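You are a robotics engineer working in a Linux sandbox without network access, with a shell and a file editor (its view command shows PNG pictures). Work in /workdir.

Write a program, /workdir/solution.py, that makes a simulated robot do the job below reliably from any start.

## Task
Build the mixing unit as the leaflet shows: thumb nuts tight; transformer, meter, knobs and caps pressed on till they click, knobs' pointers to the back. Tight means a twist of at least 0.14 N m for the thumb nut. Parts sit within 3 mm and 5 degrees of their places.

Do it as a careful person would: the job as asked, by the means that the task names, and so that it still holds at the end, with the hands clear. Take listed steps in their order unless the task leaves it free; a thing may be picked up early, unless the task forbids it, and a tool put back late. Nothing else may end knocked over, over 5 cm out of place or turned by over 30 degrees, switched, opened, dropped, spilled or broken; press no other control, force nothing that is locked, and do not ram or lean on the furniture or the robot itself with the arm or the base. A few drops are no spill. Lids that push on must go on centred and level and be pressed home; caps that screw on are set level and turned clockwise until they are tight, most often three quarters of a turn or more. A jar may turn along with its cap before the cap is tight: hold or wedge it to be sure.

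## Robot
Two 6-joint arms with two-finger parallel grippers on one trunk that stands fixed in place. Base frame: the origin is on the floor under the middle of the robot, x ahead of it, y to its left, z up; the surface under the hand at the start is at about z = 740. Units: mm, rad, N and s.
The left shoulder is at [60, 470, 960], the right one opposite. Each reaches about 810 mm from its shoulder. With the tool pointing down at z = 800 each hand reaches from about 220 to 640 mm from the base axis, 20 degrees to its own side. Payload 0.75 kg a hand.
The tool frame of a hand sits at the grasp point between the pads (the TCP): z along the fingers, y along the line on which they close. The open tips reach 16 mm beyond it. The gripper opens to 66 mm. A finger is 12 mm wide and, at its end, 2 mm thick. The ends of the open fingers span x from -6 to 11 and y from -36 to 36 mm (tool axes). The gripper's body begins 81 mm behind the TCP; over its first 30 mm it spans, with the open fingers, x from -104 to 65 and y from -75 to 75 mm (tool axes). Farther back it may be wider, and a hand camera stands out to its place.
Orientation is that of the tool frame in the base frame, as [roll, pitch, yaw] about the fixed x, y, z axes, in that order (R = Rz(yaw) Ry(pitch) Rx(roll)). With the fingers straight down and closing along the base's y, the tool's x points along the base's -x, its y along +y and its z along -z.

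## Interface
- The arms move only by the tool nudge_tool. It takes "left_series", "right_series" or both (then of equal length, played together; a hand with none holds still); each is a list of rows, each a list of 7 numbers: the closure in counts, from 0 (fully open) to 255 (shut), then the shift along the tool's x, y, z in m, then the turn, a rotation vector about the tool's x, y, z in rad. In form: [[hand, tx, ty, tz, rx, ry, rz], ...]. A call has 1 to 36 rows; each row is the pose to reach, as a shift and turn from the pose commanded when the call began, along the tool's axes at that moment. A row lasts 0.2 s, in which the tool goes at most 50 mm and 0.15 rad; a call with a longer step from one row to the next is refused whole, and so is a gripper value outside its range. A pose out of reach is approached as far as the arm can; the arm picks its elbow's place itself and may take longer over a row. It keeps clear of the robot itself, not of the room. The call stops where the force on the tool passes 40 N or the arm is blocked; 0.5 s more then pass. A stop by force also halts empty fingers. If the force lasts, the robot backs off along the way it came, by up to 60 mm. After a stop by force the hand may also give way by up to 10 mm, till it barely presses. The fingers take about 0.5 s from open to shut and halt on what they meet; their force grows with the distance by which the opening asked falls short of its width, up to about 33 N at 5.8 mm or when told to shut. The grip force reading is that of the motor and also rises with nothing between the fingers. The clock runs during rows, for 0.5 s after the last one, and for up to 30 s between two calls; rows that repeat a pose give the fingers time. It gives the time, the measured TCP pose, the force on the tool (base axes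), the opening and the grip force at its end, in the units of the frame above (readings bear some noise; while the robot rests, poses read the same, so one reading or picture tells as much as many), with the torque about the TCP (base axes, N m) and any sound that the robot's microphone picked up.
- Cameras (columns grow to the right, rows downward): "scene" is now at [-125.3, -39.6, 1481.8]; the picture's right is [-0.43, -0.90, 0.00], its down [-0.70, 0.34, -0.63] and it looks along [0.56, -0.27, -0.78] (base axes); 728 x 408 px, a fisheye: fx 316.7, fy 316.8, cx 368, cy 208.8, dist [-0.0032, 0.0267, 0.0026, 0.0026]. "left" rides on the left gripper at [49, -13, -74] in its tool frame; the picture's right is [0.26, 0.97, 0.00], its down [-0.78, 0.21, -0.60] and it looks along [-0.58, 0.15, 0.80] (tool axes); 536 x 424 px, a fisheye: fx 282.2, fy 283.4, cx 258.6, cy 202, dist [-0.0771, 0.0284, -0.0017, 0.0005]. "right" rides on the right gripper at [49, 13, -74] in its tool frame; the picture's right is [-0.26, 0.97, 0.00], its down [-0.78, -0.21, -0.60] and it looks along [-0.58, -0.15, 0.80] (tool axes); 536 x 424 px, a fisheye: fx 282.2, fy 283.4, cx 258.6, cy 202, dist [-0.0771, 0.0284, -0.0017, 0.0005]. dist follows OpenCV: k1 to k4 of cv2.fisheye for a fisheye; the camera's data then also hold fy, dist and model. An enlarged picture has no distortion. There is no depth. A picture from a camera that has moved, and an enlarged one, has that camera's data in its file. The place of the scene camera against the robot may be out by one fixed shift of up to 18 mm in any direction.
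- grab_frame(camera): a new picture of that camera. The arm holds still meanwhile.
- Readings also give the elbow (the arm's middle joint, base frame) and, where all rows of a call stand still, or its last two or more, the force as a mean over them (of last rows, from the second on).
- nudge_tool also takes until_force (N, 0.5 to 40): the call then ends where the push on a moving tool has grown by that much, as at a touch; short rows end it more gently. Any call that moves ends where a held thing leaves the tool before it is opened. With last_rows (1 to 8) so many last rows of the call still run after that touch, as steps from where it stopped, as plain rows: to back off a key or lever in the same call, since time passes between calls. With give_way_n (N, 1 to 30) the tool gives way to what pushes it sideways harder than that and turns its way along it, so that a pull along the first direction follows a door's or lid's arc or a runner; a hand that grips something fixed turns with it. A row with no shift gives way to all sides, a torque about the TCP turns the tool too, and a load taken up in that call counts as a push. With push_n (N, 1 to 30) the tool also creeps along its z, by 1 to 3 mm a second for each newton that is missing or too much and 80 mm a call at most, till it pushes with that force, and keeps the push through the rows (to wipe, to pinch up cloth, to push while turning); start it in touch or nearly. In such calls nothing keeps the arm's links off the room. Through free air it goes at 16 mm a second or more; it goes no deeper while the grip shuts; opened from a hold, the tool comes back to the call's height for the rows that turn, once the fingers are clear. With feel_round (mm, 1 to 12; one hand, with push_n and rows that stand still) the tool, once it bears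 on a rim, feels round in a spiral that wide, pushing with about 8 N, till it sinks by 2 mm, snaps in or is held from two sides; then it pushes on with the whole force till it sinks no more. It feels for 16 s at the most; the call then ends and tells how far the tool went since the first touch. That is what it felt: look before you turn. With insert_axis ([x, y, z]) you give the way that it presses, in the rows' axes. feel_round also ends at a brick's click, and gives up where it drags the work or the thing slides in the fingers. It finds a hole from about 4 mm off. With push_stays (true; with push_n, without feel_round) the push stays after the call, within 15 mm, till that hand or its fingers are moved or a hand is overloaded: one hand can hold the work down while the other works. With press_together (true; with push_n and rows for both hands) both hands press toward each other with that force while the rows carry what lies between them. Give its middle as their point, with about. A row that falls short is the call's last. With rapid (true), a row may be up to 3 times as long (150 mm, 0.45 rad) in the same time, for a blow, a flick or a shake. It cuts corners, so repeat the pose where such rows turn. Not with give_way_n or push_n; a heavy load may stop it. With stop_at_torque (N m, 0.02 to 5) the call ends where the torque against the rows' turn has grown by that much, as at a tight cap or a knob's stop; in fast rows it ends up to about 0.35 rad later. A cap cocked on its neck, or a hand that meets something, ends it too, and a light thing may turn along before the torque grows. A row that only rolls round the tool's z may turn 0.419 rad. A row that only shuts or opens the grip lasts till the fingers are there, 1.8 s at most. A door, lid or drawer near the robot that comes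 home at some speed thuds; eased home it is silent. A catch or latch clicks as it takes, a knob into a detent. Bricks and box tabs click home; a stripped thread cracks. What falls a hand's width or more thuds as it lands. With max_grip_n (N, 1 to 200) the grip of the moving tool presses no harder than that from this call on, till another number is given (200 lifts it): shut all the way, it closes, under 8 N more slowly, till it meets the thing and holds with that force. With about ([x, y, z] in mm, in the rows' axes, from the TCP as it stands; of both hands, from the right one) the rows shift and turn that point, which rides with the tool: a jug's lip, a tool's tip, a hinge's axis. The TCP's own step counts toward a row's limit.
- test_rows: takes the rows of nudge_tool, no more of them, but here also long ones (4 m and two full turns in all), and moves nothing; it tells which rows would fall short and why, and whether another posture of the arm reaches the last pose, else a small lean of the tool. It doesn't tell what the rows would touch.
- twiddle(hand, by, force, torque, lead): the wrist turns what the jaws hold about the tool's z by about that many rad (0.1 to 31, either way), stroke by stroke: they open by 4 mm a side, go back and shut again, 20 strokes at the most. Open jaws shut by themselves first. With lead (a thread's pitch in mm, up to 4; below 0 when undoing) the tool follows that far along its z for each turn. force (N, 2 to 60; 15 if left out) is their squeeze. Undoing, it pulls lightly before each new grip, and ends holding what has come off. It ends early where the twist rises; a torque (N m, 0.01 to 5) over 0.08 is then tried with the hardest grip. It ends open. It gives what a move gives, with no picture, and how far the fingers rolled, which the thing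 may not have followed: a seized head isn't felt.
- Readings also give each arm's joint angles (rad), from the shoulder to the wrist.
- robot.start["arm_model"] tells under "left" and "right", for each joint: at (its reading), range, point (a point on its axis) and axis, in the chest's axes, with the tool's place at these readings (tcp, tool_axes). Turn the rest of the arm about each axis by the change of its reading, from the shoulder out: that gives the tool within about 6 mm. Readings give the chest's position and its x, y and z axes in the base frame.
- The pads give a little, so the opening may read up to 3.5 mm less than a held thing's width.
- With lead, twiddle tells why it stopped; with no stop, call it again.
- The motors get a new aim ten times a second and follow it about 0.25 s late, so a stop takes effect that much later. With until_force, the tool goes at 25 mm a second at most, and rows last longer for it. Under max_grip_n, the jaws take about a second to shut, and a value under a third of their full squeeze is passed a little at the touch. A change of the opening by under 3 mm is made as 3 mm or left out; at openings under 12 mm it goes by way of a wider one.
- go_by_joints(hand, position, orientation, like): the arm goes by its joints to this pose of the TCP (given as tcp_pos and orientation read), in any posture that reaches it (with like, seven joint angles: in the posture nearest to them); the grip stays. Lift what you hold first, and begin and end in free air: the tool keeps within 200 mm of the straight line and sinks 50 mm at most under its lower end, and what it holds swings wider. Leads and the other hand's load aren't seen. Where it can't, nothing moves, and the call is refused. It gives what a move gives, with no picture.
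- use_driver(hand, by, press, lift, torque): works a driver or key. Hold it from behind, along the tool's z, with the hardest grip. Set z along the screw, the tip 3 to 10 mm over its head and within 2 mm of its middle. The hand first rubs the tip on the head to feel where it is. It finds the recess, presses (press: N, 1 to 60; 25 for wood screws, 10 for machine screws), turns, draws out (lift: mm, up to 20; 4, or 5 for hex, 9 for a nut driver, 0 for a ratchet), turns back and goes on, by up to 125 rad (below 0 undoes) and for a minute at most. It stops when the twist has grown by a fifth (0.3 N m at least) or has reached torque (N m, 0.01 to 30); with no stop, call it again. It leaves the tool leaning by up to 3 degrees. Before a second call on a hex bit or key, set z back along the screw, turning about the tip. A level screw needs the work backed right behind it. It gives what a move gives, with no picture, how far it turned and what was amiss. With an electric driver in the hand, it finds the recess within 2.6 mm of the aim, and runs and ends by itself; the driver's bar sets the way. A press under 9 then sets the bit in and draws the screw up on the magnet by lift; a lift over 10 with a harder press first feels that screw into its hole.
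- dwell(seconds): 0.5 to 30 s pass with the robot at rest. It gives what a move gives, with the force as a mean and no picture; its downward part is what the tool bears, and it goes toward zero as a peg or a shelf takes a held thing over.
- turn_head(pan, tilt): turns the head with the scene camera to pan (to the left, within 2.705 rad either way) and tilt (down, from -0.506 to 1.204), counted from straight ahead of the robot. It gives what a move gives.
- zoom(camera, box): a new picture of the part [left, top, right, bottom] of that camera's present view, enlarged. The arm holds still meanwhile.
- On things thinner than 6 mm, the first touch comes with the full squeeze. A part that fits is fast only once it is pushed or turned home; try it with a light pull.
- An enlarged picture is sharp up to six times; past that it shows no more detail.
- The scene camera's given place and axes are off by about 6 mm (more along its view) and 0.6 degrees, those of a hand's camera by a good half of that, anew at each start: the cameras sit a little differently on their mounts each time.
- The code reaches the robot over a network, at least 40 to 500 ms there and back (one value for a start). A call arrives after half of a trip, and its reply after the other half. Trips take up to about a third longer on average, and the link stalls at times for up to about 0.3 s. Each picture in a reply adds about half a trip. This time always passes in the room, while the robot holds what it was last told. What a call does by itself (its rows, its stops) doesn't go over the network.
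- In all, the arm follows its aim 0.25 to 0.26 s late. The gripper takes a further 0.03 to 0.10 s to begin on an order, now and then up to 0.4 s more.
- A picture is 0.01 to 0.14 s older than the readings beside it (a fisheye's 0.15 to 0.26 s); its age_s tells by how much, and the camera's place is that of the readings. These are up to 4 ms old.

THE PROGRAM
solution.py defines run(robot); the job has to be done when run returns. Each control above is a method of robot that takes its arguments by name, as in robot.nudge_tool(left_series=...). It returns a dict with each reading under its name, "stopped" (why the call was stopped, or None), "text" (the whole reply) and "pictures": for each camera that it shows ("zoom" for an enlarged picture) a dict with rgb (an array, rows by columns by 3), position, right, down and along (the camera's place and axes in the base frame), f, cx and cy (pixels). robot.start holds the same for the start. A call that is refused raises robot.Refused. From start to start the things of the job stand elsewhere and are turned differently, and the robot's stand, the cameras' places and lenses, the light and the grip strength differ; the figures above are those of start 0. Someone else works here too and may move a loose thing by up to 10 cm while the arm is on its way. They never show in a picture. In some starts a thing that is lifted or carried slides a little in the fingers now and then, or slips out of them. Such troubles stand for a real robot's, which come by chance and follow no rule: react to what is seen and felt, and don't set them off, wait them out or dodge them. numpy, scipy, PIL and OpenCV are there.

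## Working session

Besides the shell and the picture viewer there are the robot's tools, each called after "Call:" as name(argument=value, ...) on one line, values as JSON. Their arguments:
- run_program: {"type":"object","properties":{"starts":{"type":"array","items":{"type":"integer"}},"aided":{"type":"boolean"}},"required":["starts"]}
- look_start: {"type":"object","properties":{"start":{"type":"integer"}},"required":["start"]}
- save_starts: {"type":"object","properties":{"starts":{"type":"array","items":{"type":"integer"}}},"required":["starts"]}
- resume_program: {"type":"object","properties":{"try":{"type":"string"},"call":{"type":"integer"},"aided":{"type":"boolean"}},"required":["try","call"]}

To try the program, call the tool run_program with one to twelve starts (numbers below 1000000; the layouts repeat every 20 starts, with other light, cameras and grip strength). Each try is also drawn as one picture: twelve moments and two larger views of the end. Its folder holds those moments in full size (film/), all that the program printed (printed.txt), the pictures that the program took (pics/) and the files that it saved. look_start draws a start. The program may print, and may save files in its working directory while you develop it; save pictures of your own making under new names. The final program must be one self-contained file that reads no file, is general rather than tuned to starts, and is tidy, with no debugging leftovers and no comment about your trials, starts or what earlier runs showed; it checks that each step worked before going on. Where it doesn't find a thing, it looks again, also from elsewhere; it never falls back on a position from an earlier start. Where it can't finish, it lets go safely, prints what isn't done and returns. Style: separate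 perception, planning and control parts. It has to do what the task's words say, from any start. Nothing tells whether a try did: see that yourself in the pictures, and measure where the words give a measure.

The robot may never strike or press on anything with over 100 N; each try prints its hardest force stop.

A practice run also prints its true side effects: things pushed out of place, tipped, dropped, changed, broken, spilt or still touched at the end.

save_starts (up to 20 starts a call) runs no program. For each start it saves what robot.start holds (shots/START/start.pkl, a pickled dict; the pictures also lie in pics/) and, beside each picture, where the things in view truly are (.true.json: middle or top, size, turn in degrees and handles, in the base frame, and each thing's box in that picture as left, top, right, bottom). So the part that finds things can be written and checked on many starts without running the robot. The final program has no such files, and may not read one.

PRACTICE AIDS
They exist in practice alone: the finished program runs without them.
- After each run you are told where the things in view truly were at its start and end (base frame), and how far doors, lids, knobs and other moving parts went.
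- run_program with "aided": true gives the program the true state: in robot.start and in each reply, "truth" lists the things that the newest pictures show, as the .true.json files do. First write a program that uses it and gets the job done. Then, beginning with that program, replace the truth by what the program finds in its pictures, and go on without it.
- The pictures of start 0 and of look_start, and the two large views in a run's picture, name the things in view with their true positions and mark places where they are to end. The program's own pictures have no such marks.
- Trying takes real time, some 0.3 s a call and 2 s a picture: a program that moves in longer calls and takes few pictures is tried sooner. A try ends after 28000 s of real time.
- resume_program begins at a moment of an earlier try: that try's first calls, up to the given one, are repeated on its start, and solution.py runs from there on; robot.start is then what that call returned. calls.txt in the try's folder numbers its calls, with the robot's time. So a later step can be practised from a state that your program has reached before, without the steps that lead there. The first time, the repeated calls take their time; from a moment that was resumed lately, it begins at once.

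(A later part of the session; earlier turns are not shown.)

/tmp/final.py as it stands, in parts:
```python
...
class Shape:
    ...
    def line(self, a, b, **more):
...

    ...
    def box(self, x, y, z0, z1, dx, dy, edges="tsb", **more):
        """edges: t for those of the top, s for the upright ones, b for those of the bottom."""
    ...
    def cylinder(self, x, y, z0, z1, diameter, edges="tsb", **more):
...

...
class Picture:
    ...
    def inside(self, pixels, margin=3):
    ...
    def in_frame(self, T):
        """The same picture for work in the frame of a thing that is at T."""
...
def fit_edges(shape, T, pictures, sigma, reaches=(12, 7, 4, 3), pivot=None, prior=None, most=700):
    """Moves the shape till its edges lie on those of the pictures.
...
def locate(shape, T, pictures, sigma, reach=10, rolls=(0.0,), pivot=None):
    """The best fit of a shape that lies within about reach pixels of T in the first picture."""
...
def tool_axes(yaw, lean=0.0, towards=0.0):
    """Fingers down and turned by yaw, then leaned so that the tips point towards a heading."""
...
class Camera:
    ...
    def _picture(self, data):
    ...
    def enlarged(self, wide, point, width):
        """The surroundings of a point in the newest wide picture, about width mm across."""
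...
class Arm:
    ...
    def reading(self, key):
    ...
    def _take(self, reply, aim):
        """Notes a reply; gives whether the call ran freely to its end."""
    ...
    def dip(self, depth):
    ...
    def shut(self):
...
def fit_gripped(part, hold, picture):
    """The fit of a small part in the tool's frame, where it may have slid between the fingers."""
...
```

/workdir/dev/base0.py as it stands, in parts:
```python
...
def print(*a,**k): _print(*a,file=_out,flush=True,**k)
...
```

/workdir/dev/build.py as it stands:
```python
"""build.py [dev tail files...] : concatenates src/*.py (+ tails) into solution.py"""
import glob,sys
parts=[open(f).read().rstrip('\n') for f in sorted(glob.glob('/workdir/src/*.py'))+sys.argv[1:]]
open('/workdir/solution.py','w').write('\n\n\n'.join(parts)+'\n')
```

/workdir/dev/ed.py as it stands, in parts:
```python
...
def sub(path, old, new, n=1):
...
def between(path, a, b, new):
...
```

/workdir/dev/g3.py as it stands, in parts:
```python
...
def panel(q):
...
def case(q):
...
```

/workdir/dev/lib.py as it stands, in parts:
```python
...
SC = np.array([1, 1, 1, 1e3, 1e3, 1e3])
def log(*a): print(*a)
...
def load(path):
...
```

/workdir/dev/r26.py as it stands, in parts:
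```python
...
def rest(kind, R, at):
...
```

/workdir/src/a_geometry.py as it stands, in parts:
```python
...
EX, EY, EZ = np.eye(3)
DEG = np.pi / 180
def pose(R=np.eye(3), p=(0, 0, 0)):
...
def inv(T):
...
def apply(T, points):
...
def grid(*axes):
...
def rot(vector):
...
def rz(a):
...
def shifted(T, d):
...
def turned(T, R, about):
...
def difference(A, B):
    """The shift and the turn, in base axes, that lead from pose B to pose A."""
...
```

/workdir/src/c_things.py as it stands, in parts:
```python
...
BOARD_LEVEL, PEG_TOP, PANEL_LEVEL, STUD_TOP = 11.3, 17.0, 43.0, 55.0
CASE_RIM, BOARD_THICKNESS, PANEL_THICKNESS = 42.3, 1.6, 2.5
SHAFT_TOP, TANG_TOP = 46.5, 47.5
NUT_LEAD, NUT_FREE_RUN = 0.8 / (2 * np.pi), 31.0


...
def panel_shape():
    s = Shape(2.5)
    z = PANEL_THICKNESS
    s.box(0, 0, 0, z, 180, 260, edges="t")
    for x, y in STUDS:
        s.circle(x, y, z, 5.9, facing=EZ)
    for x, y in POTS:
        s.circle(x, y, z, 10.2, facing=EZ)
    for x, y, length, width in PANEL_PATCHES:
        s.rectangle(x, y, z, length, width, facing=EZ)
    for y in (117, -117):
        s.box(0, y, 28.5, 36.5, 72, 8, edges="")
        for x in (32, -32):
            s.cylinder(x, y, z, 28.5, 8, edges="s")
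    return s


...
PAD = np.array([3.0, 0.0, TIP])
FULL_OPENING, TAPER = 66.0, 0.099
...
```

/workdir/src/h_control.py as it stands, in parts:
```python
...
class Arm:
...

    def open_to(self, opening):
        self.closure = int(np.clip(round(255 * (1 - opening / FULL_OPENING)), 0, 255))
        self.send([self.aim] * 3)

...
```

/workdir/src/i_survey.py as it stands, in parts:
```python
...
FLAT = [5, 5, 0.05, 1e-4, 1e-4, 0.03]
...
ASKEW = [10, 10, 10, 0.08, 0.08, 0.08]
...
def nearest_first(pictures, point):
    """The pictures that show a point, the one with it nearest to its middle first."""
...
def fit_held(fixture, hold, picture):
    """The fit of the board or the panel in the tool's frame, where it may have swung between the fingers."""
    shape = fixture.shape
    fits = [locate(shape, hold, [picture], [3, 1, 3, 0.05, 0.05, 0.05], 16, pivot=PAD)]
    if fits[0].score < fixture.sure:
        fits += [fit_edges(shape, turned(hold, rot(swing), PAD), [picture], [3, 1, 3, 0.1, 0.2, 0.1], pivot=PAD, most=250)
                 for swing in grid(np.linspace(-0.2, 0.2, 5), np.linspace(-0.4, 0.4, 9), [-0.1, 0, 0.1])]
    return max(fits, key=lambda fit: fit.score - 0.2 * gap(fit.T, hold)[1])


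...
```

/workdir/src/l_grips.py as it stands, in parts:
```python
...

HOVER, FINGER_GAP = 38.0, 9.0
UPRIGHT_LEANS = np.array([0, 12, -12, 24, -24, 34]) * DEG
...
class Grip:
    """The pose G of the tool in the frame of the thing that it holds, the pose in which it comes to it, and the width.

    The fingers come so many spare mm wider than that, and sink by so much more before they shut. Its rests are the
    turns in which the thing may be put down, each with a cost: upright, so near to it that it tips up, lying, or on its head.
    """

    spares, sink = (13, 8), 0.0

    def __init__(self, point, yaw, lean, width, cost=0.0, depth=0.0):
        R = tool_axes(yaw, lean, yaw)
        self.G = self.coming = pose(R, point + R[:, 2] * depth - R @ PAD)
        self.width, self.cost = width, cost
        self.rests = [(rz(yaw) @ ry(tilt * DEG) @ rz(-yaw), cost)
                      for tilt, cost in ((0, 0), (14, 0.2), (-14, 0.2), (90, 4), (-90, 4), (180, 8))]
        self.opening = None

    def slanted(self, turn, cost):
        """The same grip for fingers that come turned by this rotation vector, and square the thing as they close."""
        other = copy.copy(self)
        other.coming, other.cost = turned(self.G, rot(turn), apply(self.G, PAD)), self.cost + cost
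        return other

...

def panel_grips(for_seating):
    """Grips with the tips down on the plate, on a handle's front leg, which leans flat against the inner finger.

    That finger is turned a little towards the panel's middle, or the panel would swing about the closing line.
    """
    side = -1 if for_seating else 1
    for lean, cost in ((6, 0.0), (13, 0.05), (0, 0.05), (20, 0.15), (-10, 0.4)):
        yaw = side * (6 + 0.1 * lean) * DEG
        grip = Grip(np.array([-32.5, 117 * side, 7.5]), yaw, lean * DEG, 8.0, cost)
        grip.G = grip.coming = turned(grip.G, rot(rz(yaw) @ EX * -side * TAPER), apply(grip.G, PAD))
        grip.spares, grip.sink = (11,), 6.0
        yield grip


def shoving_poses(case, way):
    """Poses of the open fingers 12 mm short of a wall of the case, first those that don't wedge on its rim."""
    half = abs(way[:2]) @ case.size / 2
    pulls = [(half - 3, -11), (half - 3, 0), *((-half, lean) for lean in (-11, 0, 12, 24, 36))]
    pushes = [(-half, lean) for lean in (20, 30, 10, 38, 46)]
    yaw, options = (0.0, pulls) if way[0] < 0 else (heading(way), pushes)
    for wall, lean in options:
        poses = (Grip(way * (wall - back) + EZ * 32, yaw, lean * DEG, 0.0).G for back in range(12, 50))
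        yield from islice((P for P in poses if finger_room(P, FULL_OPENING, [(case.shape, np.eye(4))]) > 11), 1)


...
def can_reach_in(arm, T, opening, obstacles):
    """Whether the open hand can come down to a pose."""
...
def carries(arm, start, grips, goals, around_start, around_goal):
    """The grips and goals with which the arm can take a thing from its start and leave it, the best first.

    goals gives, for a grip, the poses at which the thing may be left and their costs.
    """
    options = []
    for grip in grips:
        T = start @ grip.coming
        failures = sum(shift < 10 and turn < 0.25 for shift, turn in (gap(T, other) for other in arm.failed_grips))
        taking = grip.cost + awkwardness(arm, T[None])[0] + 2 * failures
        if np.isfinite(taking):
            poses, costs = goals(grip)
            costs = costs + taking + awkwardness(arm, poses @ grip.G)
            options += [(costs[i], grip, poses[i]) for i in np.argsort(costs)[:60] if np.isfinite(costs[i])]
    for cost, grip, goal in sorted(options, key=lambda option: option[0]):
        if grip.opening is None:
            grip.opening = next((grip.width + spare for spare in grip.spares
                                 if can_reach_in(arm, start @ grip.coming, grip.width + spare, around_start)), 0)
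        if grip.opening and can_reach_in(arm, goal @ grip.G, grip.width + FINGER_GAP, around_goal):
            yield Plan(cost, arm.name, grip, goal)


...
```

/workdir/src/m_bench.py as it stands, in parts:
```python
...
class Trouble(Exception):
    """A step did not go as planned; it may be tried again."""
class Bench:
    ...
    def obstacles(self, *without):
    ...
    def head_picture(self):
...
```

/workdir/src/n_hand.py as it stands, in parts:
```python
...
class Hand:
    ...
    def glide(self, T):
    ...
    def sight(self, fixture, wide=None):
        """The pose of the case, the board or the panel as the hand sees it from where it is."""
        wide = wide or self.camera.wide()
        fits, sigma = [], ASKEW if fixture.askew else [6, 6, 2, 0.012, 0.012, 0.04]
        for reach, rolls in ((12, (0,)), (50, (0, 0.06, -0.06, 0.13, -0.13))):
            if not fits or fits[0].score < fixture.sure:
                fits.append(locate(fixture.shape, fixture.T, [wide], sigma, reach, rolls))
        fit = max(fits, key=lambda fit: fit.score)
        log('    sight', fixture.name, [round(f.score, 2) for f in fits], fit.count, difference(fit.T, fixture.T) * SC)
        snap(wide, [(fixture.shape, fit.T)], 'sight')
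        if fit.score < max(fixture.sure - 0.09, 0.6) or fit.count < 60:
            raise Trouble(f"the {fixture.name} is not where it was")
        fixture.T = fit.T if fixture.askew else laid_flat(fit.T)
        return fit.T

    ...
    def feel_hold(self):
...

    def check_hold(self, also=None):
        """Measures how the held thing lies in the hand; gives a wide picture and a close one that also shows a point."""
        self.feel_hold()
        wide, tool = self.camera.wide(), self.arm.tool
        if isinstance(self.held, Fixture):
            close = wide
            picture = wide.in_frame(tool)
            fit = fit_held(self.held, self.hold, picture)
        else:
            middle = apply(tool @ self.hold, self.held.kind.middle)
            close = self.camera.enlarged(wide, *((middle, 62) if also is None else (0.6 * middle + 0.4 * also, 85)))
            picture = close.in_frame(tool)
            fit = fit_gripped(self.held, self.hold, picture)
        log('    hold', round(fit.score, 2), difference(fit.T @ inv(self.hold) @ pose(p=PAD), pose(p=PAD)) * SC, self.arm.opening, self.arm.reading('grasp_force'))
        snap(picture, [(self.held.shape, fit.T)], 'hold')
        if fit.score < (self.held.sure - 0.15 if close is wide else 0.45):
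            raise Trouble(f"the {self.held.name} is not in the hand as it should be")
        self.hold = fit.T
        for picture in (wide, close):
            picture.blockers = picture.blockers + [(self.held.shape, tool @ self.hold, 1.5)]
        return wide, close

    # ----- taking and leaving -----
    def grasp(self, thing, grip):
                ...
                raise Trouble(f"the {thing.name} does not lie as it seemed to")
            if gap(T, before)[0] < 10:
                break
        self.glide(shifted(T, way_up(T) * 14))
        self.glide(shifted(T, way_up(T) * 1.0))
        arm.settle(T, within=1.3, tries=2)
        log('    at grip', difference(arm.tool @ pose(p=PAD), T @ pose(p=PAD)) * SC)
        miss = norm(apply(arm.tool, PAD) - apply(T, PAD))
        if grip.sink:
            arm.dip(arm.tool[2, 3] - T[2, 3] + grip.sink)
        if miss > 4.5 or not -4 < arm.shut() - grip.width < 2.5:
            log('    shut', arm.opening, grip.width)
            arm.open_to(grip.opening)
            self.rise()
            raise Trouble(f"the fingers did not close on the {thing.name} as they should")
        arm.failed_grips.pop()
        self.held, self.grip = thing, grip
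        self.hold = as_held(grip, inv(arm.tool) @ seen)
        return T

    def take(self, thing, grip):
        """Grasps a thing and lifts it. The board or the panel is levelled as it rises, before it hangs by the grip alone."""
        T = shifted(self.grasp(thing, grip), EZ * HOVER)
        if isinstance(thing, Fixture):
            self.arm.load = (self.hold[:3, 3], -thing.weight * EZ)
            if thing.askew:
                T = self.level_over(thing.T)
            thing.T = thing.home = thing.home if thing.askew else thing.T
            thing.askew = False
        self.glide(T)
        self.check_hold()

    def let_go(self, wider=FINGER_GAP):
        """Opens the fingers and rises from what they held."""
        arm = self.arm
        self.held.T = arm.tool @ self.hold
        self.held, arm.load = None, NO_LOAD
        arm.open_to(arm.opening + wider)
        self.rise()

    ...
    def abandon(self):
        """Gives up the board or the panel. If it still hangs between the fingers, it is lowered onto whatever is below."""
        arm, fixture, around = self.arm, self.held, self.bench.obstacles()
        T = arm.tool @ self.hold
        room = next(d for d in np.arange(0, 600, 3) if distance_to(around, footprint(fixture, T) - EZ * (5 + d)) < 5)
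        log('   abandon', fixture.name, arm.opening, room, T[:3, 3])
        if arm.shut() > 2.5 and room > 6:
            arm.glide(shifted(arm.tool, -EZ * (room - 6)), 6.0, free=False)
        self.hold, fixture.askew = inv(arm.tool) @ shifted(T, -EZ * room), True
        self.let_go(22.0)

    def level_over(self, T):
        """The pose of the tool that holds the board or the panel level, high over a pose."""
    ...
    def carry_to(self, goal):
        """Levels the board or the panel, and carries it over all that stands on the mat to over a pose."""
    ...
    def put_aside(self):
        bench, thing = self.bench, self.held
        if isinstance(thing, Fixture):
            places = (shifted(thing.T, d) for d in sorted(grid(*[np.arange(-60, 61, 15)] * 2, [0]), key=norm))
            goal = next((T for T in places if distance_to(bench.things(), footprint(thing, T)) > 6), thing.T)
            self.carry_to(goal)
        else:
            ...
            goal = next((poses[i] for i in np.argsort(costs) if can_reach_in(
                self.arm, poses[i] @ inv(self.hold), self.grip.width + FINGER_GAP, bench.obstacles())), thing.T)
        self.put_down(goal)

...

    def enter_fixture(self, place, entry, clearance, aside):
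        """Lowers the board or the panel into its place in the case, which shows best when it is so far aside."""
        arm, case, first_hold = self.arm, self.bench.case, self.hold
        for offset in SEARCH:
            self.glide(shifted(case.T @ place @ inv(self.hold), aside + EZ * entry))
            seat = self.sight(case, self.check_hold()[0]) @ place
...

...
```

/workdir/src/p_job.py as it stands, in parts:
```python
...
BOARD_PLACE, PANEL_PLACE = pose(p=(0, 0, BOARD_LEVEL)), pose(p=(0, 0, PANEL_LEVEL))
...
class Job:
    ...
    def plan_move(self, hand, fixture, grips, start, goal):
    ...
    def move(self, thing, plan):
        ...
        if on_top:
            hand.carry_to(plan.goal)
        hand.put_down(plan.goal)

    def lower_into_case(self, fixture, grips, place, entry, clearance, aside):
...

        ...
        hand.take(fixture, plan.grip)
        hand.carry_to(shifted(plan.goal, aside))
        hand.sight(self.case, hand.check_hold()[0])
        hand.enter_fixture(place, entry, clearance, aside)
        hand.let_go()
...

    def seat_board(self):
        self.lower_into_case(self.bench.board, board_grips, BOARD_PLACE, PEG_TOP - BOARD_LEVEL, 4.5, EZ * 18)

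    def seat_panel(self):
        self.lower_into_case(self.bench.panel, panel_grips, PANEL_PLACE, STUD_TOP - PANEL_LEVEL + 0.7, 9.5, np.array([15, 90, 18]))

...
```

View /tmp/r87.png

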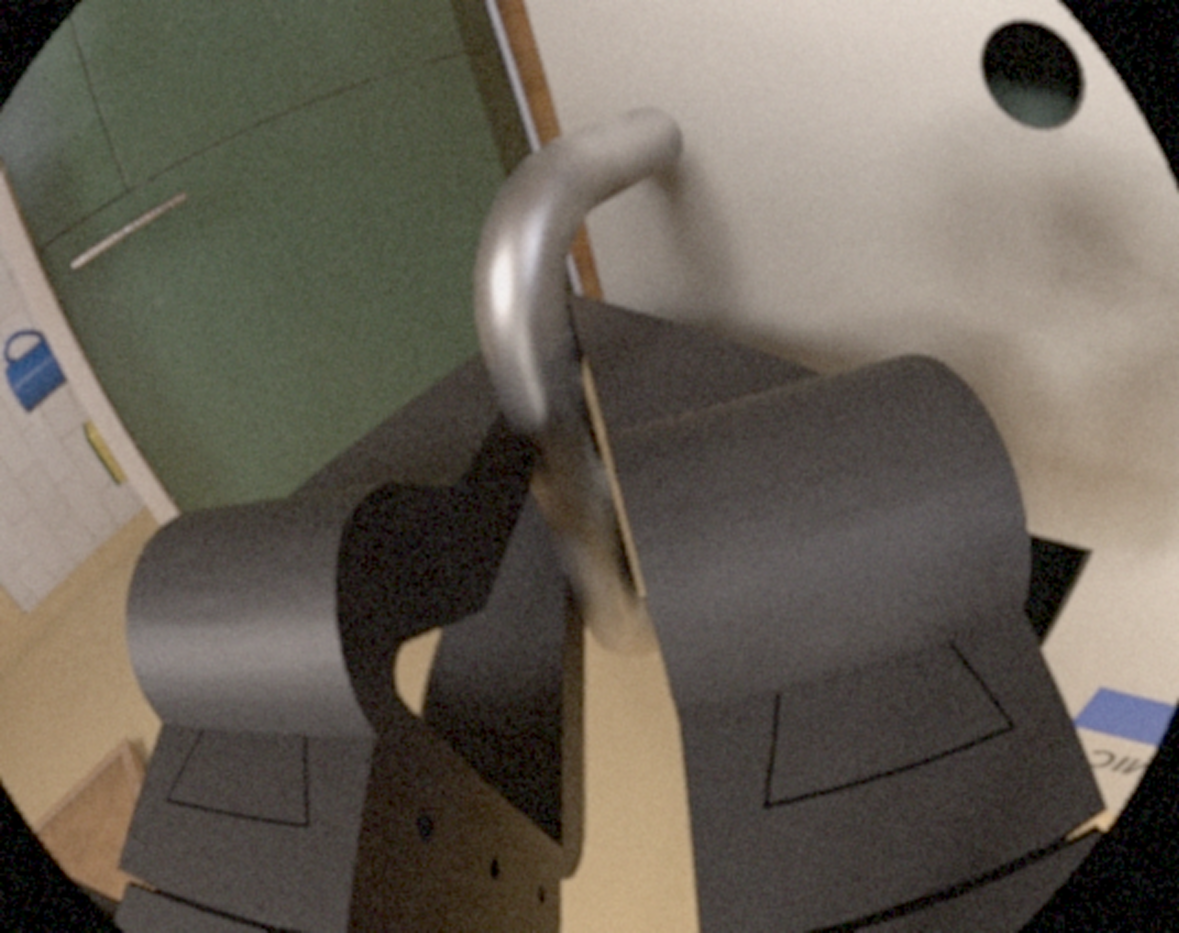

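```bash
cd /workdir; sed -n 200,284p src/d_vision.py; sed -n 5,91p src/g_cameras.py; sed -n 1,135p src/m_bench.py
```

```text
    H = stiffness
    for reach in reaches:
        outlines = [o for o in (Outline(shape, T, p, most) for p in pictures) if len(o.index)]
        if not outlines:
            return Fit(T, 0.0, 0, np.linalg.inv(stiffness))
        for o in outlines:
            o.find_edges(reach)
        for scale in np.maximum(np.array([1.3, 1.0, 0.8, 0.6]) * reach, 1.6):
            pivot = apply(T, anchor)
            H = stiffness.copy()
            b = -stiffness @ np.r_[pivot - apply(prior, anchor), rotvec(T @ inv(prior))]
            for o in outlines:
                errors, merit = o.misfit(T, scale)
                J = o.jacobian(T, pivot)
                w = merit * o.weights / (0.6 * scale) ** 2
                H += J.T @ (J * w[:, None])
                b += J.T @ (w * errors)
            step = np.linalg.solve(H, b)
            T = shifted(turned(T, rot(step[3:]), pivot), step[:3])
    merit = np.concatenate([o.misfit(T, 3.0)[1] for o in outlines])
    weights = np.concatenate([o.weights for o in outlines])
    return Fit(T, float(merit @ weights / weights.sum()), len(merit), np.linalg.inv(H))


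def slide_to_edges(shape, T, picture, reach, keep=3, most=150):
    """Poses near T, turned about the camera, at which the outline lies best on edges."""
    outline = Outline(shape, T, picture, most)
    if len(outline.index) < 10:
        return [T]
    stride = max(1.5, reach / 22)
    steps = np.arange(-reach, reach + 0.1, stride)
    shifts = np.stack(np.meshgrid(steps, steps), -1).reshape(-1, 2)
    scores = cv2.GaussianBlur(outline.shift_scores(shifts).reshape(len(steps), -1), (0, 0), 0.8)
    peaks = np.flatnonzero(scores == cv2.dilate(scores, np.ones((5, 5))))
    middle = outline.pixels.mean(0)
    return [turned(T, turn_onto(picture.rays(middle), picture.rays(middle + shifts[i])), picture.camera[:3, 3])
            for i in peaks[np.argsort(-scores.ravel()[peaks])][:keep]]


def locate(shape, T, pictures, sigma, reach=10, rolls=(0.0,), pivot=None):
    """The best fit of a shape that lies within about reach pixels of T in the first picture."""
    first = pictures[0]
    view = unit(T[:3, 3] - first.camera[:3, 3])
    fits = [fit_edges(shape, start, [first], sigma, (7, 4, 3), pivot, T, most=300) for roll in rolls
            for start in slide_to_edges(shape, turned(T, rot(view * roll), T[:3, 3]), first, reach, keep=2)]
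    return fit_edges(shape, max(fits, key=lambda f: f.score).T, pictures, sigma, (6, 4, 3), pivot, T)


def distinct(poses, keep, shift, turn):
    """The first poses that differ from each other by more than this shift or this turn."""
    kept = []
    for T in poses:
        if len(kept) < keep and all((np.array(gap(T, other)) > (shift, turn)).any() for other in kept):
            kept.append(T)
    return kept


def rectangles_in(picture, plane, size, span, keep=4, cell=3.0, apart=15.0):
    """Poses in the plane of a given pose, so far apart, at which a rectangle of this size has edges along all of its sides."""
    n = int(span / cell)
    steps = np.arange(-n, n + 1) * cell
    plan = apply(plane, grid(steps, steps, [0])).reshape(len(steps), len(steps), 3)
    pixels = picture.project(plan)
    view = np.sqrt(picture.sample(pixels) + 10).astype(np.float32)
    valid = picture.inside(pixels)[..., None]
    gx, gy = (cv2.Sobel(view, cv2.CV_32F, i, 1 - i) * valid for i in (1, 0))
    tensor = np.dstack([(gx * gx).sum(2), 2 * (gx * gy).sum(2), (gy * gy).sum(2)])
    a, b = (int(round(side / cell / 2)) for side in size)
    found = []
    for yaw in np.arange(-np.pi / 2, np.pi / 2, min(2.0 / max(a, b), 3 * DEG)):
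        c, s = np.cos(yaw), np.sin(yaw)
        spin = cv2.getRotationMatrix2D((n, n), yaw / DEG, 1)
        t = cv2.warpAffine(tensor, spin, tensor.shape[:2])
        excess = t @ np.float32([c * c - s * s, 2 * c * s, s * s - c * c])
        ends, sides = (np.minimum(np.sqrt(np.maximum(sign * excess, 0)), 4.0) for sign in (1, -1))
        ends, sides = cv2.blur(ends, (3, 2 * b)), cv2.blur(sides, (2 * a, 3))
        score = np.sqrt(np.maximum([np.roll(ends, a, 1), np.roll(ends, -a, 1),
                                    np.roll(sides, b, 0), np.roll(sides, -b, 0)], 0)).sum(0)
        for _ in range(keep):
            _, best, _, (column, row) = cv2.minMaxLoc(score)
            found.append((best, plane @ pose(rz(yaw), rz(yaw) @ (steps[column], steps[row], 0))))
            cv2.circle(score, (column, row), round(apart / cell), 0.0, -1)
    return distinct([T for _, T in sorted(found, key=lambda item: -item[0])], keep, apart, apart / 75)



def given_pose(data):
    u, _, v = np.linalg.svd(np.c_[data["right"], data["down"], data["along"]])
    return pose(u @ v, data["position"])


class Camera:
    """The scene camera. Its correction turns the pose that the robot gives for it into the true one."""

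    def __init__(self, robot, name):
        self.robot, self.name = robot, name
        self.correction = np.eye(4)
        self.blockers = []

    def _picture(self, data):
        picture = Picture(data, self.correction @ given_pose(data))
        picture.blockers = list(self.blockers)
        return picture

    def _grab(self):
        return self.robot.grab_frame(camera=self.name)["pictures"][self.name]

    def wide(self):
        return self._picture(self._grab())

    def enlarged(self, wide, point, width):
        """The surroundings of a point in the newest wide picture, about width mm across."""
        half = max(width / 2 / norm(point - wide.camera[:3, 3]) * wide.f[0], 30)
        centre = np.clip(wide.project(point), 20, wide.size - 20)
        box = np.r_[np.maximum(centre - half, 0), np.minimum(centre + half, wide.size - 1)]
        return self._picture(self.robot.zoom(camera=self.name, box=box.astype(int).tolist())["pictures"]["zoom"])

    def correct(self, change, pictures):
        self.correction = change @ self.correction
        for picture in pictures:
            picture.camera = change @ picture.camera


class HandCamera(Camera):
    """The camera on a hand. It finds its own place on the hand from the fingers in its picture."""

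    def __init__(self, robot, arm):
        super().__init__(robot, arm.name)
        self.arm = arm
        self.given_mount = inv(arm.read) @ given_pose(robot.start["pictures"][arm.name])
        self.mount = self.given_mount

    def _grab(self):
        for _ in range(3):
            data = super()._grab()
            read = given_pose(data) @ inv(self.given_mount)
            moved = gap(read, self.arm.read)[0]
            self.arm.read = read
            if moved < 0.8:
                break
        tool = self.arm.tool
        self.correction = tool @ self.mount @ inv(given_pose(data))
        self.blockers = [(hand_shape(self.arm.opening), tool, 1.0)]
        return data

    def finger_view(self):
        """Pictures of the fingers in the frame of the tool, with the opening."""
        wide = self.wide()
        tool = self.arm.tool
        pictures = [wide, self.enlarged(wide, apply(tool, (0, 0, 0)), 40 + self.arm.opening)]
        for picture in pictures:
            picture.camera, picture.blockers = inv(tool) @ picture.camera, []
        return fingers_shape(self.arm.opening), pictures

    def find_mount(self, views):
        """Sets the mount from views of the fingers; gives how well they fit."""
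        eye = self.mount[:3, 3]
        sigma = [4, 4, 4, 0.01, 0.01, 0.01]
        shape, pictures = views[0]
        along = unit(-eye)
        T = max((fit_edges(shape, start, pictures[:1], sigma, (9, 6, 4, 3), eye, np.eye(4))
                 for depth in (-7, -2.5, 2.5, 7)
                 for start in slide_to_edges(shape, pose(p=along * depth), pictures[0], 30)),
                key=lambda f: f.score).T
        fits = [fit_edges(shape, T, pictures, sigma, (8, 5, 3), eye, np.eye(4)) for shape, pictures in views]
        weights = [np.linalg.inv(f.covariance) for f in fits]
        mean = np.linalg.solve(sum(weights), sum(w @ difference(f.T @ pose(p=eye), pose(p=eye))
                                                 for w, f in zip(weights, fits)))
        self.mount = inv(shifted(turned(np.eye(4), rot(mean[3:]), eye), mean[:3])) @ self.mount
        return min(f.score for f in fits)


# =====================================================================================
# The bench: the robot's hands and head, and what is known about the things on the table
# =====================================================================================


class Trouble(Exception):
    """A step did not go as planned; it may be tried again."""


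class Bench:
    def __init__(self, robot):
        self.robot = robot
        self.head = Camera(robot, "scene")
        self.left, self.right = Hand(self, "left"), Hand(self, "right")
        self.hands = (self.left, self.right)
        self.mat = None
        self.case = Fixture("case", copy.deepcopy(CASE), (179.4, 259.2), CASE_RIM, 0.0, 0.72)
        self.board = Fixture("board", BOARD, (150, 210), BOARD_THICKNESS, 1.0, 0.62)
        self.panel = Fixture("panel", PANEL, (180, 260), PANEL_THICKNESS, 3.5, 0.78)
        self.fixtures = [self.case, self.board, self.panel]
        self.parts = []
        self.open_seats = BOARD_SEATS + NUT_SEATS + KNOB_SEATS + CAP_SEATS
        self.doubts, self.blanks = [], []
        self.lost_at = None

    @property
    def kinds(self):
        """The kinds of the parts that are still loose."""
        return [kind for kind in KINDS if any(seat.kind is kind for seat in self.open_seats)]

    def lacks(self, seat):
        """Whether fewer parts are known for a seat and its likes than are needed."""
        return sum(map(seat.takes, self.parts)) < sum(other.name == seat.name for other in self.open_seats)

    @property
    def decks(self):
        """What forms the top of the unit, if anything does yet."""
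        return [Deck(self.case.T @ pose(p=EZ * level), fixture.size, patches)
                for fixture, level, patches in ((self.panel, ON_PANEL, PANEL_PATCHES), (self.board, ON_BOARD, []))
                if fixture not in self.fixtures][:1]

    def things(self, *without):
        """The shapes and poses of all that lies on the table."""
        return [(thing.shape, thing.T) for thing in self.fixtures + self.parts
                if thing not in without and not self.is_held(thing)]

    def is_held(self, thing):
        return any(thing is hand.held for hand in self.hands)

    def obstacles(self, *without):
        return [(ROOM, self.mat), (STAND, np.eye(4))] + self.things(*without)

    def survey(self):
        for hand in (self.right, self.left):
            hand.draw_back()
        self.note_parts(self.map_table())

    def head_picture(self):
        wide = self.head.wide()
        wide.blockers = arm_blockers(self.left.arm) + arm_blockers(self.right.arm)
        return wide

    def head_tiles(self, wide):
        """Enlarged pictures of the whole mat."""
        tiles = [self.head.enlarged(wide, apply(self.mat, (-20, y, 0)), 400) for y in (-350, -100, 150, 400)]
        for tile in tiles:
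            tile.blockers = list(wide.blockers)
        return tiles

    def level_head(self, pictures, resting):
        """Corrects the head's camera so that flat things of these sizes and poses lie level; gives their new poses."""
        change = levelling(resting, pictures[0].camera[:3, 3])
        self.head.correct(change, pictures)
        return [laid_flat(change @ T) for _, T in resting]

    def map_table(self):
        """Finds the mat and the three large things on it, and levels the head's camera by them."""
        for head in (None, (-0.3, 0.9), (-0.6, 0.8), (0.1, 0.8)):
            if head:
                self.robot.turn_head(pan=head[0], tilt=head[1])
            wide = self.head_picture()
            mat = find_mat(wide)
            self.mat, = self.level_head([wide], [(MAT_SIZE, mat.T)])
            tiles = self.head_tiles(wide)
            fits = [find_fixture(fixture, wide, tiles, self.mat, LOOSE) for fixture in self.fixtures]
            log('map', round(mat.score, 2), [fit and round(fit.score, 2) for fit in fits])
            if mat.score > 0.5 and all(fit and fit.score > 0.62 for fit in fits):
                for sigma in (NEARLY_FLAT, FLAT):
                    places = self.level_head([wide, *tiles], [(f.size, fit.T) for f, fit in zip(self.fixtures, fits)])
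                    fits = [fit_edges(fixture.shape, T, nearest_first(tiles, T[:3, 3]), sigma, (6, 4, 3))
                            for fixture, T in zip(self.fixtures, places)]
                for fixture, fit in zip(self.fixtures, fits):
                    fixture.T = fit.T
                self.mat = fit_edges(MAT, laid_flat(find_mat(wide).T), tiles, FLAT, (12, 8, 5, 3)).T
                return tiles
        raise Trouble("the mat, the case, the board or the panel is not to be seen")

    def note_parts(self, pictures):
        """Adds the small parts in these pictures that are not yet known, and the spots that it can't make out."""
        fixtures = self.things(*self.parts)
        for picture in pictures:
            picture.blockers += [(shape, T, 1.0) for shape, T in fixtures]
        table, doubts = Ground(self.mat), []
        for picture in pictures:
            for point in table.spots_in(picture):
                if (nearest_first(pictures, point)[0] is picture and distance_to(fixtures, point[None] - EZ * 6) > 6
                        and distance_to(self.things(), point[None]) > 4):
                    part = recognise(picture, point, table, self.kinds)
                    if part and part.score > 0.65 and distance_to(self.things(), part.centre[None]) > 4:
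                        self.parts.append(part)
                    elif table.room(point) > 12:
                        doubts.append(point)
            for deck in self.decks:
                doubts += [point for point in deck.spots_in(picture) if all(norm(point - p.centre) > 14 for p in self.parts)]
        for point in doubts:
            if all(norm(point - other) > 12 for other in self.doubts + self.blanks):
                self.doubts.append(point)
        log('parts', [(p.name, p.centre.round().tolist(), round(p.tilt / DEG)) for p in self.parts], 'doubts', np.round(self.doubts).tolist())

    def view_for(self, point, *how):
        """The hand that is best placed to look at a point, and its pose for that."""
        for hand in sorted(self.hands, key=lambda hand: norm(point - hand.arm.shoulder) + 120 * hand.parked):
            T = plan_view(hand.arm, hand.camera.mount, point, self.obstacles(), self.things(*self.parts), *how)
            if T is not None:
                return hand, T
        return None, None

    def view(self, point, expected, side=None):
        """The part near a point as it looks from close by, or None."""
        hand, T = self.view_for(point, side, 138.0, (32 if side is None else 45) * DEG)
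        if not hand:
            return None
        hand.travel(T)
        if hand.arm.opening < 45:
            hand.arm.open_to(50)
```

```bash
cd /workdir; sed -n 185,252p src/m_bench.py; cat dev/e23.py
```

```text
        for fixture in self.fixtures:
            if not self.is_held(fixture):
                fit = refind_fixture(fixture, wide, tiles, self.mat)
                log('   refound', fixture.name, round(fit.score, 2), difference(fit.T, fixture.T) * SC)
                if fixture.askew:
                    fit = find_askew(fixture, wide, tiles, self.case, fit.T)
                    log('   askew', fixture.name, round(fit.score, 2), difference(fit.T, self.case.T) * SC)
                    snap((nearest_first(tiles, fit.T[:3, 3]) or [wide])[0], [(fixture.shape, fit.T)], 'askew')
                if fit.score > (0.5 if fixture.askew else 0.6):
                    fixture.T = fit.T if fixture.askew else laid_flat(fit.T)
        self.note_parts(tiles)

    def clear_hands(self):
        for hand in self.hands:
            hand.park()

    def recover(self):
        """After a trouble: the hands back off, the table is looked over, and what they hold is put down."""
        for hand in self.hands:
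            hand.back_off()
        self.look_from_head()
        for hand in self.hands:
            if hand.held:
                hand.put_aside()

    def looks(self):
        """Ever more thorough looks for parts, with a pause after each: round where one was lost, or from the corners in."""
        places = apply(self.mat, grid([-115, 55], np.arange(-420, 440, 170), [0]))
        if self.lost_at is None:
            places = sorted(places, key=lambda place: -norm(place - apply(self.mat, (150, 30, 0))))
        else:
            places = [self.lost_at, *sorted(places, key=lambda place: norm(place - self.lost_at))]
            self.blanks = [blank for blank in self.blanks if norm(blank - self.lost_at) > 110]
        for place in [*places[:2], None, *places[2:]]:
            yield self.look_from_head() if place is None else self.scan(place)
            self.doubts.sort(key=lambda doubt: norm(doubt - places[0]))
            while self.doubts and place is not places[0]:
                yield self.inspect(self.doubts.pop(0))
        self.blanks = []
        for part in list(self.parts):
            yield self.inspect(part.centre)

    def search(self, seat):
        """Looks about till the parts for a seat and its likes are known."""
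        for _ in chain([None], self.looks()):
            if not self.lacks(seat):
                break
        self.lost_at = None

    def find(self, seat):
        """A part for a seat, freshly seen from close by."""
        for _ in range(4):
            self.search(seat)
            known = min(filter(seat.takes, self.parts), key=lambda p: norm(p.centre - self.right.arm.shoulder), default=None)
            if known is None:
                break
            part = known if known.inspected else self.inspect(known.centre, known.kind)
            if part and seat.takes(part):
                return part
            self.lost_at = known.centre
        raise Trouble(f"no {seat.name} is to be seen")

    def inspect_neighbours(self, part):
        """Has a close look at what lies in the way of the fingers round a part; gives whether there was any such."""
        neighbours = [p for p in self.parts if not p.inspected and p is not part and norm(p.centre - part.centre) < 60]
        for neighbour in neighbours:
            self.inspect(neighbour.centre, neighbour.kind)
        return bool(neighbours)
def run(robot):
    robot = wrapped(robot)
    start = os.getcwd().split('start')[-1]
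    job = restore(f'/workdir/runs/048_start{start}/s4.ck')
    print(job.attempt(job.seat_panel))
    job.leave()
    log('END')
```

```bash
cd /workdir; cat > dev/r30.py <<'EOF'
exec(open('/workdir/dev/lib.py').read())
from PIL import Image
def pic(job,run,k,name):
    f=f'/workdir/runs/{run}/pics/{k:03d}_{name}'
    d=json.load(open(f+'.json')); d['rgb']=np.asarray(Image.open(f+'.png').convert('RGB'))
    return job.bench.head._picture(d)
for s in (262,263,264,267,268,269,271,274,275,291):
    run=f'048_start{s}'; job=load(run+'/s0.ck'); b=job.bench
    ks=sorted(int(f.split('/')[-1].split('_')[0]) for f in glob.glob(f'/workdir/runs/{run}/pics/*_scene.png'))
    k=ks[2]
    tiles=[pic(job,run,k+i,'zoom') for i in (1,2,3,4)]
    out=[]
    for fx in (b.panel,b.case):
        p=nearest_first(tiles,fx.T[:3,3])[0]
        flat=locate(fx.shape,fx.T,[p],FLAT,8)
        t=time.time(); free=locate(fx.shape,flat.T,[p],[5,5,5,.05,.05,.05],8)
        out.append(f'{fx.name} {free.score:.2f} {free.count} {difference(free.T,flat.T)*SC} ')
    print(s,p.size,*out,round(time.time()-t,2))
EOF
python3 dev/r30.py
```

```text
262 [728 728] panel 0.98 971 [-0.72  0.56  0.72  2.61 -1.28  1.74]  case 0.81 1012 [-0.15  0.08  0.2   1.82 -0.49  0.95]  0.04
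263 [728 728] panel 0.99 931 [-0.06  0.06  0.07  2.11 -1.17  1.06]  case 0.83 1022 [-0.57  0.24  0.7   2.45 -0.17  1.24]  0.04
264 [728 728] panel 0.98 939 [ 0.06 -0.01 -0.05  2.85 -1.43  1.35]  case 0.80 1045 [-0.12  0.09  0.2   2.19 -0.21  0.89]  0.04
267 [728 728] panel 0.98 948 [-0.32  0.33  0.42  2.07 -1.31  1.12]  case 0.80 1039 [ 0.01 -0.01  0.01  1.16 -0.13  0.45]  0.04
268 [728 728] panel 0.98 915 [ 0.31 -0.21 -0.36  2.59 -0.92  1.1 ]  case 0.84 1031 [-0.24  0.14  0.32  2.65  0.26  1.03]  0.04
269 [728 728] panel 0.98 994 [-0.34  0.3   0.36  2.35 -0.63  1.35]  case 0.82 1041 [-0.24  0.12  0.28  1.82 -0.13  0.98]  0.04
271 [728 728] panel 0.98 917 [-0.11  0.11  0.17  2.22 -1.63  1.06]  case 0.78 1041 [ 0.14 -0.01 -0.14  1.18 -0.7   0.43]  0.04
274 [728 728] panel 0.98 901 [-0.1   0.14  0.11  2.74 -1.67  1.29]  case 0.78 1071 [ 0.05  0.17 -0.05  3.11 -0.91  1.16]  0.05
275 [728 728] panel 0.99 933 [-0.38  0.25  0.43  1.49 -1.92  0.95]  case 0.83 1014 [-0.1   0.07  0.22  0.91 -1.47  0.37]  0.04
291 [728 728] panel 0.98 926 [ 0.04 -0.01 -0.    1.52 -2.98  0.95]  case 0.84 1028 [-0.47  0.25  0.78  1.68 -1.82  0.81]  0.04
```

```bash
cd /workdir; python3 - <<'EOF'
exec(open('/workdir/dev/ed.py').read())
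sub('c_things','''SHAFT_TOP, TANG_TOP = 46.5, 47.5
''','''SHAFT_TOP, TANG_TOP = 46.5, 47.5
HANDLE_Y, BAR_LEVEL = 117.0, 32.5
''')
sub('c_things','''    for y in (117, -117):
        s.box(0, y, 28.5, 36.5, 72, 8, edges="")
        for x in (32, -32):
            s.cylinder(x, y, z, 28.5, 8, edges="s")''','''    for y in (HANDLE_Y, -HANDLE_Y):
        s.box(0, y, BAR_LEVEL - 4, BAR_LEVEL + 4, 72, 8, edges="")
        for x in (32, -32):
            s.cylinder(x, y, z, BAR_LEVEL - 4, 8, edges="s")''')
sub('l_grips','''    """The pose G of the tool in the frame of the thing that it holds, the pose in which it comes to it, and the width.

    The fingers come so many spare mm wider than that, and sink by so much more before they shut. Its rests are the
    turns in which the thing may be put down, each with a cost: upright, so near to it that it tips up, lying, or on its head.
    """

    spares, sink = (13, 8), 0.0
''','''    """The pose G of the tool in the frame of the thing that it holds, the pose in which it comes to it, and the width.

    The fingers come so many spare mm wider than that, sink by so much more before they shut, and leave wider by the gap.
    Its rests are the turns in which the thing may be put down, each with a cost: upright, so near to it that it tips up,
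    lying, or on its head.
    """

    spares, sink, gap = (13, 8), 0.0, 9.0
''')
sub('l_grips','HOVER, FINGER_GAP = 38.0, 9.0','HOVER = 38.0')
sub('l_grips','''    def slanted(self, turn, cost):''','''    @property
    def leaving(self):
        return self.G

    def slanted(self, turn, cost):''')
between('l_grips','def panel_grips(for_seating):','def shoving_poses','''class Hook(Grip):
    """A hold on the bar of one of the panel's handles, with a finger threaded under it from the inside.

    The tips shut beyond the bar. The edge of the plate comes to bear on the back of the threaded finger, which takes the
    panel's weight as a lever, whatever the strength of the grip. The fingers go in for the last part of the way by feel.
    """

    spares, sink, gap = (15,), 17.0, 15.0

    def __init__(self, side, lean, cost):
        def along_bar(tilt, depth):
            R = rot(EX * side * tilt * DEG) @ tool_axes(0.0, lean)
            return pose(R, (0, side * HANDLE_Y, BAR_LEVEL) + R[:, 2] * depth - R @ PAD)

        super().__init__(np.zeros(3), 0.0, 0.0, 1.0, cost - 2.1)
        self.coming, self.G = along_bar(49, 22), along_bar(38, 41)

    @property
    def leaving(self):
        return self.G @ pose(p=-EZ * 24)


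def panel_grips(for_seating):
    """Hooks, or else grips with the tips down on the plate, on a handle's front leg, which leans flat against the inner finger.

    That finger is turned a little towards the panel's middle, or the panel would swing about the closing line.
    """
    for side, lean in grid([-1, 1], [0, 12]):
        yield Hook(side, lean * DEG, 0.25 * (side + 1) * for_seating + lean / 30)
    side = -1 if for_seating else 1
    for lean, cost in ((6, 0.0), (13, 0.05), (0, 0.05), (20, 0.15), (-10, 0.4)):
        yaw = side * (6 + 0.1 * lean) * DEG
        grip = Grip(np.array([-32.5, HANDLE_Y * side, 7.5]), yaw, lean * DEG, 8.0, 2 + cost)
        grip.G = grip.coming = turned(grip.G, rot(rz(yaw) @ EX * -side * TAPER), apply(grip.G, PAD))
        grip.spares, grip.sink = (11,), 6.0
        yield grip


''')
sub('l_grips','can_reach_in(arm, goal @ grip.G, grip.width + FINGER_GAP, around_goal)','can_reach_in(arm, goal @ grip.leaving, grip.width + grip.gap, around_goal)')
sub('n_hand','self.grip.width + FINGER_GAP, bench.obstacles()','self.grip.width + self.grip.gap, bench.obstacles()')
EOF
grep -n "FINGER_GAP" src/*.py; grep -n -A6 "^def tool_axes" src/*.py; grep -n "^PAD\|^TIP" src/*.py; cat dev/ed.py
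```

```text
src/n_hand.py:206:    def let_go(self, wider=FINGER_GAP):
src/f_kinematics.py:11:def tool_axes(yaw, lean=0.0, towards=0.0):
src/f_kinematics.py-12-    """Fingers down and turned by yaw, then leaned so that the tips point towards a heading."""
src/f_kinematics.py-13-    return rz(towards) @ ry(-lean) @ rz(yaw - towards) @ DOWN
src/f_kinematics.py-14-
src/f_kinematics.py-15-
src/f_kinematics.py-16-class Linkage:
src/f_kinematics.py-17-    """The joints of one arm, as its readings have them."""
src/c_things.py:253:TIP = 17.5
src/c_things.py:254:PAD = np.array([3.0, 0.0, TIP])
def _path(p): return p if '/' in p else '/workdir/src/'+p+('' if p.endswith('.py') else '.py')
def sub(path, old, new, n=1):
    path=_path(path)
    s=open(path).read(); assert s.count(old)>=1, (path, old); open(path,'w').write(s.replace(old,new) if n==0 else s.replace(old,new,n))
def between(path, a, b, new):
    path=_path(path)
    s=open(path).read(); i=s.index(a); j=len(s) if b is None else s.index(b,i+1); open(path,'w').write(s[:i]+new+s[j:])
```

```bash
cd /workdir; python3 - <<'EOF'
exec(open('/workdir/dev/ed.py').read())
sub('h_control','''    def open_to(self, opening):''','''    def rest(self):
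        self._take(self.robot.dwell(seconds=0.5), self.aim)

    def open_to(self, opening):''')
sub('m_bench','''    def head_tiles(self, wide):
        """Enlarged pictures of the whole mat."""
        tiles = [self.head.enlarged(wide, apply(self.mat, (-20, y, 0)), 400) for y in (-350, -100, 150, 400)]
        for tile in tiles:
            tile.blockers = list(wide.blockers)
        return tiles
''','''    def head_tile(self, wide, point):
        tile = self.head.enlarged(wide, point, 400)
        tile.blockers = list(wide.blockers)
        return tile

    def head_tiles(self, wide):
        """Enlarged pictures of the whole mat."""
        return [self.head_tile(wide, apply(self.mat, (-20, y, 0))) for y in (-350, -100, 150, 400)]
''')
sub('n_hand','''        """The pose of the case, the board or the panel as the hand sees it from where it is."""
        wide = wide or self.camera.wide()
        fits, sigma = [], ASKEW if fixture.askew else [6, 6, 2, 0.012, 0.012, 0.04]
''','''        """The pose of the case, the board or the panel as the hand sees it from where it is, or as a given picture shows it."""
        wide = wide or self.camera.wide()
        fits, sigma = [], ASKEW if fixture.askew else FLAT if self.held is self.bench.panel else [6, 6, 2, 0.012, 0.012, 0.04]
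''')
sub('n_hand','fit.count < 60:','fit.count < 40:')
between('n_hand','    def check_hold(self, also=None):',"        log('    hold'",'''    def check_hold(self, also=None):
        """Measures how the held thing lies in the hand; gives a wide picture and a close one that also shows a point.

        The fingers hide the panel from the hand's camera, so the head looks at that.
        """
        self.feel_hold()
        arm, bench, held = self.arm, self.bench, self.held
        if held is bench.panel:
            arm.rest()
            wide = close = bench.head_tile(bench.head_picture(), (arm.tool @ self.hold)[:3, 3] - EZ * 25)
        else:
            wide = close = self.camera.wide()
        tool = arm.tool
        if isinstance(held, Fixture):
            picture = wide.in_frame(tool)
            fit, least = fit_held(held, self.hold, picture), held.sure - 0.15 * (held is bench.board)
        else:
            middle = apply(tool @ self.hold, held.kind.middle)
            close = self.camera.enlarged(wide, *((middle, 62) if also is None else (0.6 * middle + 0.4 * also, 85)))
            picture = close.in_frame(tool)
            fit, least = fit_gripped(held, self.hold, picture), 0.45
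''')
sub('n_hand','''        if fit.score < (self.held.sure - 0.15 if close is wide else 0.45):
            raise Trouble(f"the {self.held.name} is not in the hand as it should be")
        self.hold = fit.T
        for picture in (wide, close):
            picture.blockers = picture.blockers + [(self.held.shape, tool @ self.hold, 1.5)]''','''        if fit.score < least:
            raise Trouble(f"the {held.name} is not in the hand as it should be")
        self.hold = fit.T
        for picture in (wide, close):
            picture.blockers = picture.blockers + [(held.shape, tool @ self.hold, 1.5)]''')
sub('n_hand','''        if grip.sink:
            arm.dip(arm.tool[2, 3] - T[2, 3] + grip.sink)
''','''        if isinstance(grip, Hook):
            arm.glide(T @ pose(p=EZ * grip.sink), 6.0, free=False)
        elif grip.sink:
            arm.dip(arm.tool[2, 3] - T[2, 3] + grip.sink)
''')
sub('n_hand','''        arm.failed_grips.pop()
''','''        if isinstance(grip, Hook):
            arm.glide(T @ pose(p=EZ * (grip.sink + 5)), free=False)
            log('    hooked', difference(arm.tool @ pose(p=PAD), T @ pose(p=PAD + EZ * 22)) * SC, arm.opening, arm.reading('contact_force'))
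        arm.failed_grips.pop()
''')
sub('n_hand','''            if thing.askew:
                T = self.level_over(thing.T)
''','''            T = self.level_over(thing.T) if thing.askew else shifted(thing.T @ inv(self.hold), EZ * HOVER)
''')
sub('n_hand','''    def let_go(self, wider=FINGER_GAP):''','''    def let_go(self, wider=0.0):''')
sub('n_hand','''arm.open_to(arm.opening + wider)''','''arm.open_to(arm.opening + self.grip.gap + wider)''')
sub('n_hand','''self.let_go(22.0)''','''self.let_go(13.0)''')
sub('n_hand','''if arm.shut() > 2.5 and room > 6:''','''if arm.shut() > 1.2 and room > 6:''')
sub('i_survey','''        fits += [fit_edges(shape, turned(hold, rot(swing), PAD), [picture], [3, 1, 3, 0.1, 0.2, 0.1], pivot=PAD, most=250)
                 for swing''','''        fits += [locate(shape, turned(hold, rot(swing), PAD), [picture], [3, 1, 3, 0.1, 0.2, 0.1], 16, pivot=PAD)
                 for swing''')
sub('p_job','STUD_TOP - PANEL_LEVEL + 0.7, 9.5, np.array([15, 90, 18]))','STUD_TOP - PANEL_LEVEL + 0.7, 9.5)')
sub('p_job','PEG_TOP - BOARD_LEVEL, 4.5, EZ * 18)','PEG_TOP - BOARD_LEVEL, 4.5)')
sub('p_job','entry, clearance, aside):','entry, clearance):')
sub('p_job','hand.carry_to(shifted(plan.goal, aside))','hand.carry_to(plan.goal)')
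sub('p_job','hand.enter_fixture(place, entry, clearance, aside)','hand.enter_fixture(place, entry, clearance)')
sub('n_hand','''    def enter_fixture(self, place, entry, clearance, aside):
        """Lowers the board or the panel into its place in the case, which shows best when it is so far aside."""''','''    def enter_fixture(self, place, entry, clearance):
        """Lowers the board or the panel into its place in the case, whose pegs or studs it meets entry mm higher up."""''')
sub('n_hand','aside + EZ * entry))','EZ * (entry + 18)))')
EOF
python3 dev/names.py
cat > dev/r31.py <<'EOF'
exec(open('/workdir/dev/lib.py').read())
for s in (262,263,264,267,268,269,271,274,275,291):
    job=load(f'048_start{s}/s4.ck'); b=job.bench
    t=time.time()
    plan=job.plan_move(job.hand,b.panel,panel_grips(True),b.panel.T,b.case.T@PANEL_PLACE)
    rel=job.plan_move(job.hand,b.panel,panel_grips(False),b.panel.T,shifted(b.panel.T,(-30,0,0)))
    print(s,b.panel.T[:2,3],b.case.T[:2,3],type(plan.grip).__name__,round(plan.cost,2),plan.grip.G[:3,3],plan.grip.opening,'relay',rel and (type(rel.grip).__name__,round(rel.cost,2)),round(time.time()-t,2))
EOF
python3 dev/r31.py
```

```text
undefined set()
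unused {'run', 'io', 'truth', 'traceback', 'GAIN_X', 'sys', 'resumed', 'plain', 'dump'}
unused methods ['persistent_id', 'persistent_load']
262 [ 571.03 -550.66] [ 442.   -248.48] Hook 0.04 [   3.   -131.47   13.98] 16.0 relay ('Hook', np.float64(0.03)) 0.03
263 [ 542.51 -498.7 ] [ 418.56 -197.08] Hook 0.05 [   3.   -131.47   13.98] 16.0 relay ('Hook', np.float64(0.03)) 0.03
264 [ 525.92 -544.71] [ 443.32 -244.15] Hook 0.04 [   3.   -131.47   13.98] 16.0 relay ('Hook', np.float64(0.04)) 0.03
267 [ 519.   -582.93] [ 460.57 -281.94] Hook 0.04 [   3.   -131.47   13.98] 16.0 relay ('Hook', np.float64(0.04)) 0.04
268 [ 525.83 -541.9 ] [ 443.06 -242.55] Hook 0.04 [   3.   -131.47   13.98] 16.0 relay ('Hook', np.float64(0.04)) 0.03
269 [ 523.82 -541.08] [ 448.13 -240.9 ] Hook 0.04 [   3.   -131.47   13.98] 16.0 relay ('Hook', np.float64(0.04)) 0.03
271 [ 487.23 -487.79] [ 405.99 -187.89] Hook 0.05 [   3.   -131.47   13.98] 16.0 relay ('Hook', np.float64(0.03)) 0.03
274 [ 586.84 -582.28] [ 484.87 -282.78] Hook 0.04 [   3.   -131.47   13.98] 16.0 relay ('Hook', np.float64(0.04)) 0.03
275 [ 531.04 -451.43] [ 391.01 -148.59] Hook 0.05 [   3.   -131.47   13.98] 16.0 relay ('Hook', np.float64(0.03)) 0.03
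291 [ 493.72 -490.25] [ 410.79 -190.31] Hook 0.05 [   3.   -131.47   13.98] 16.0 relay ('Hook', np.float64(0.03)) 0.03
```

```bash
cd /workdir; python3 dev/build.py dev/tail.py dev/e23.py
```

```text
(no output)
```

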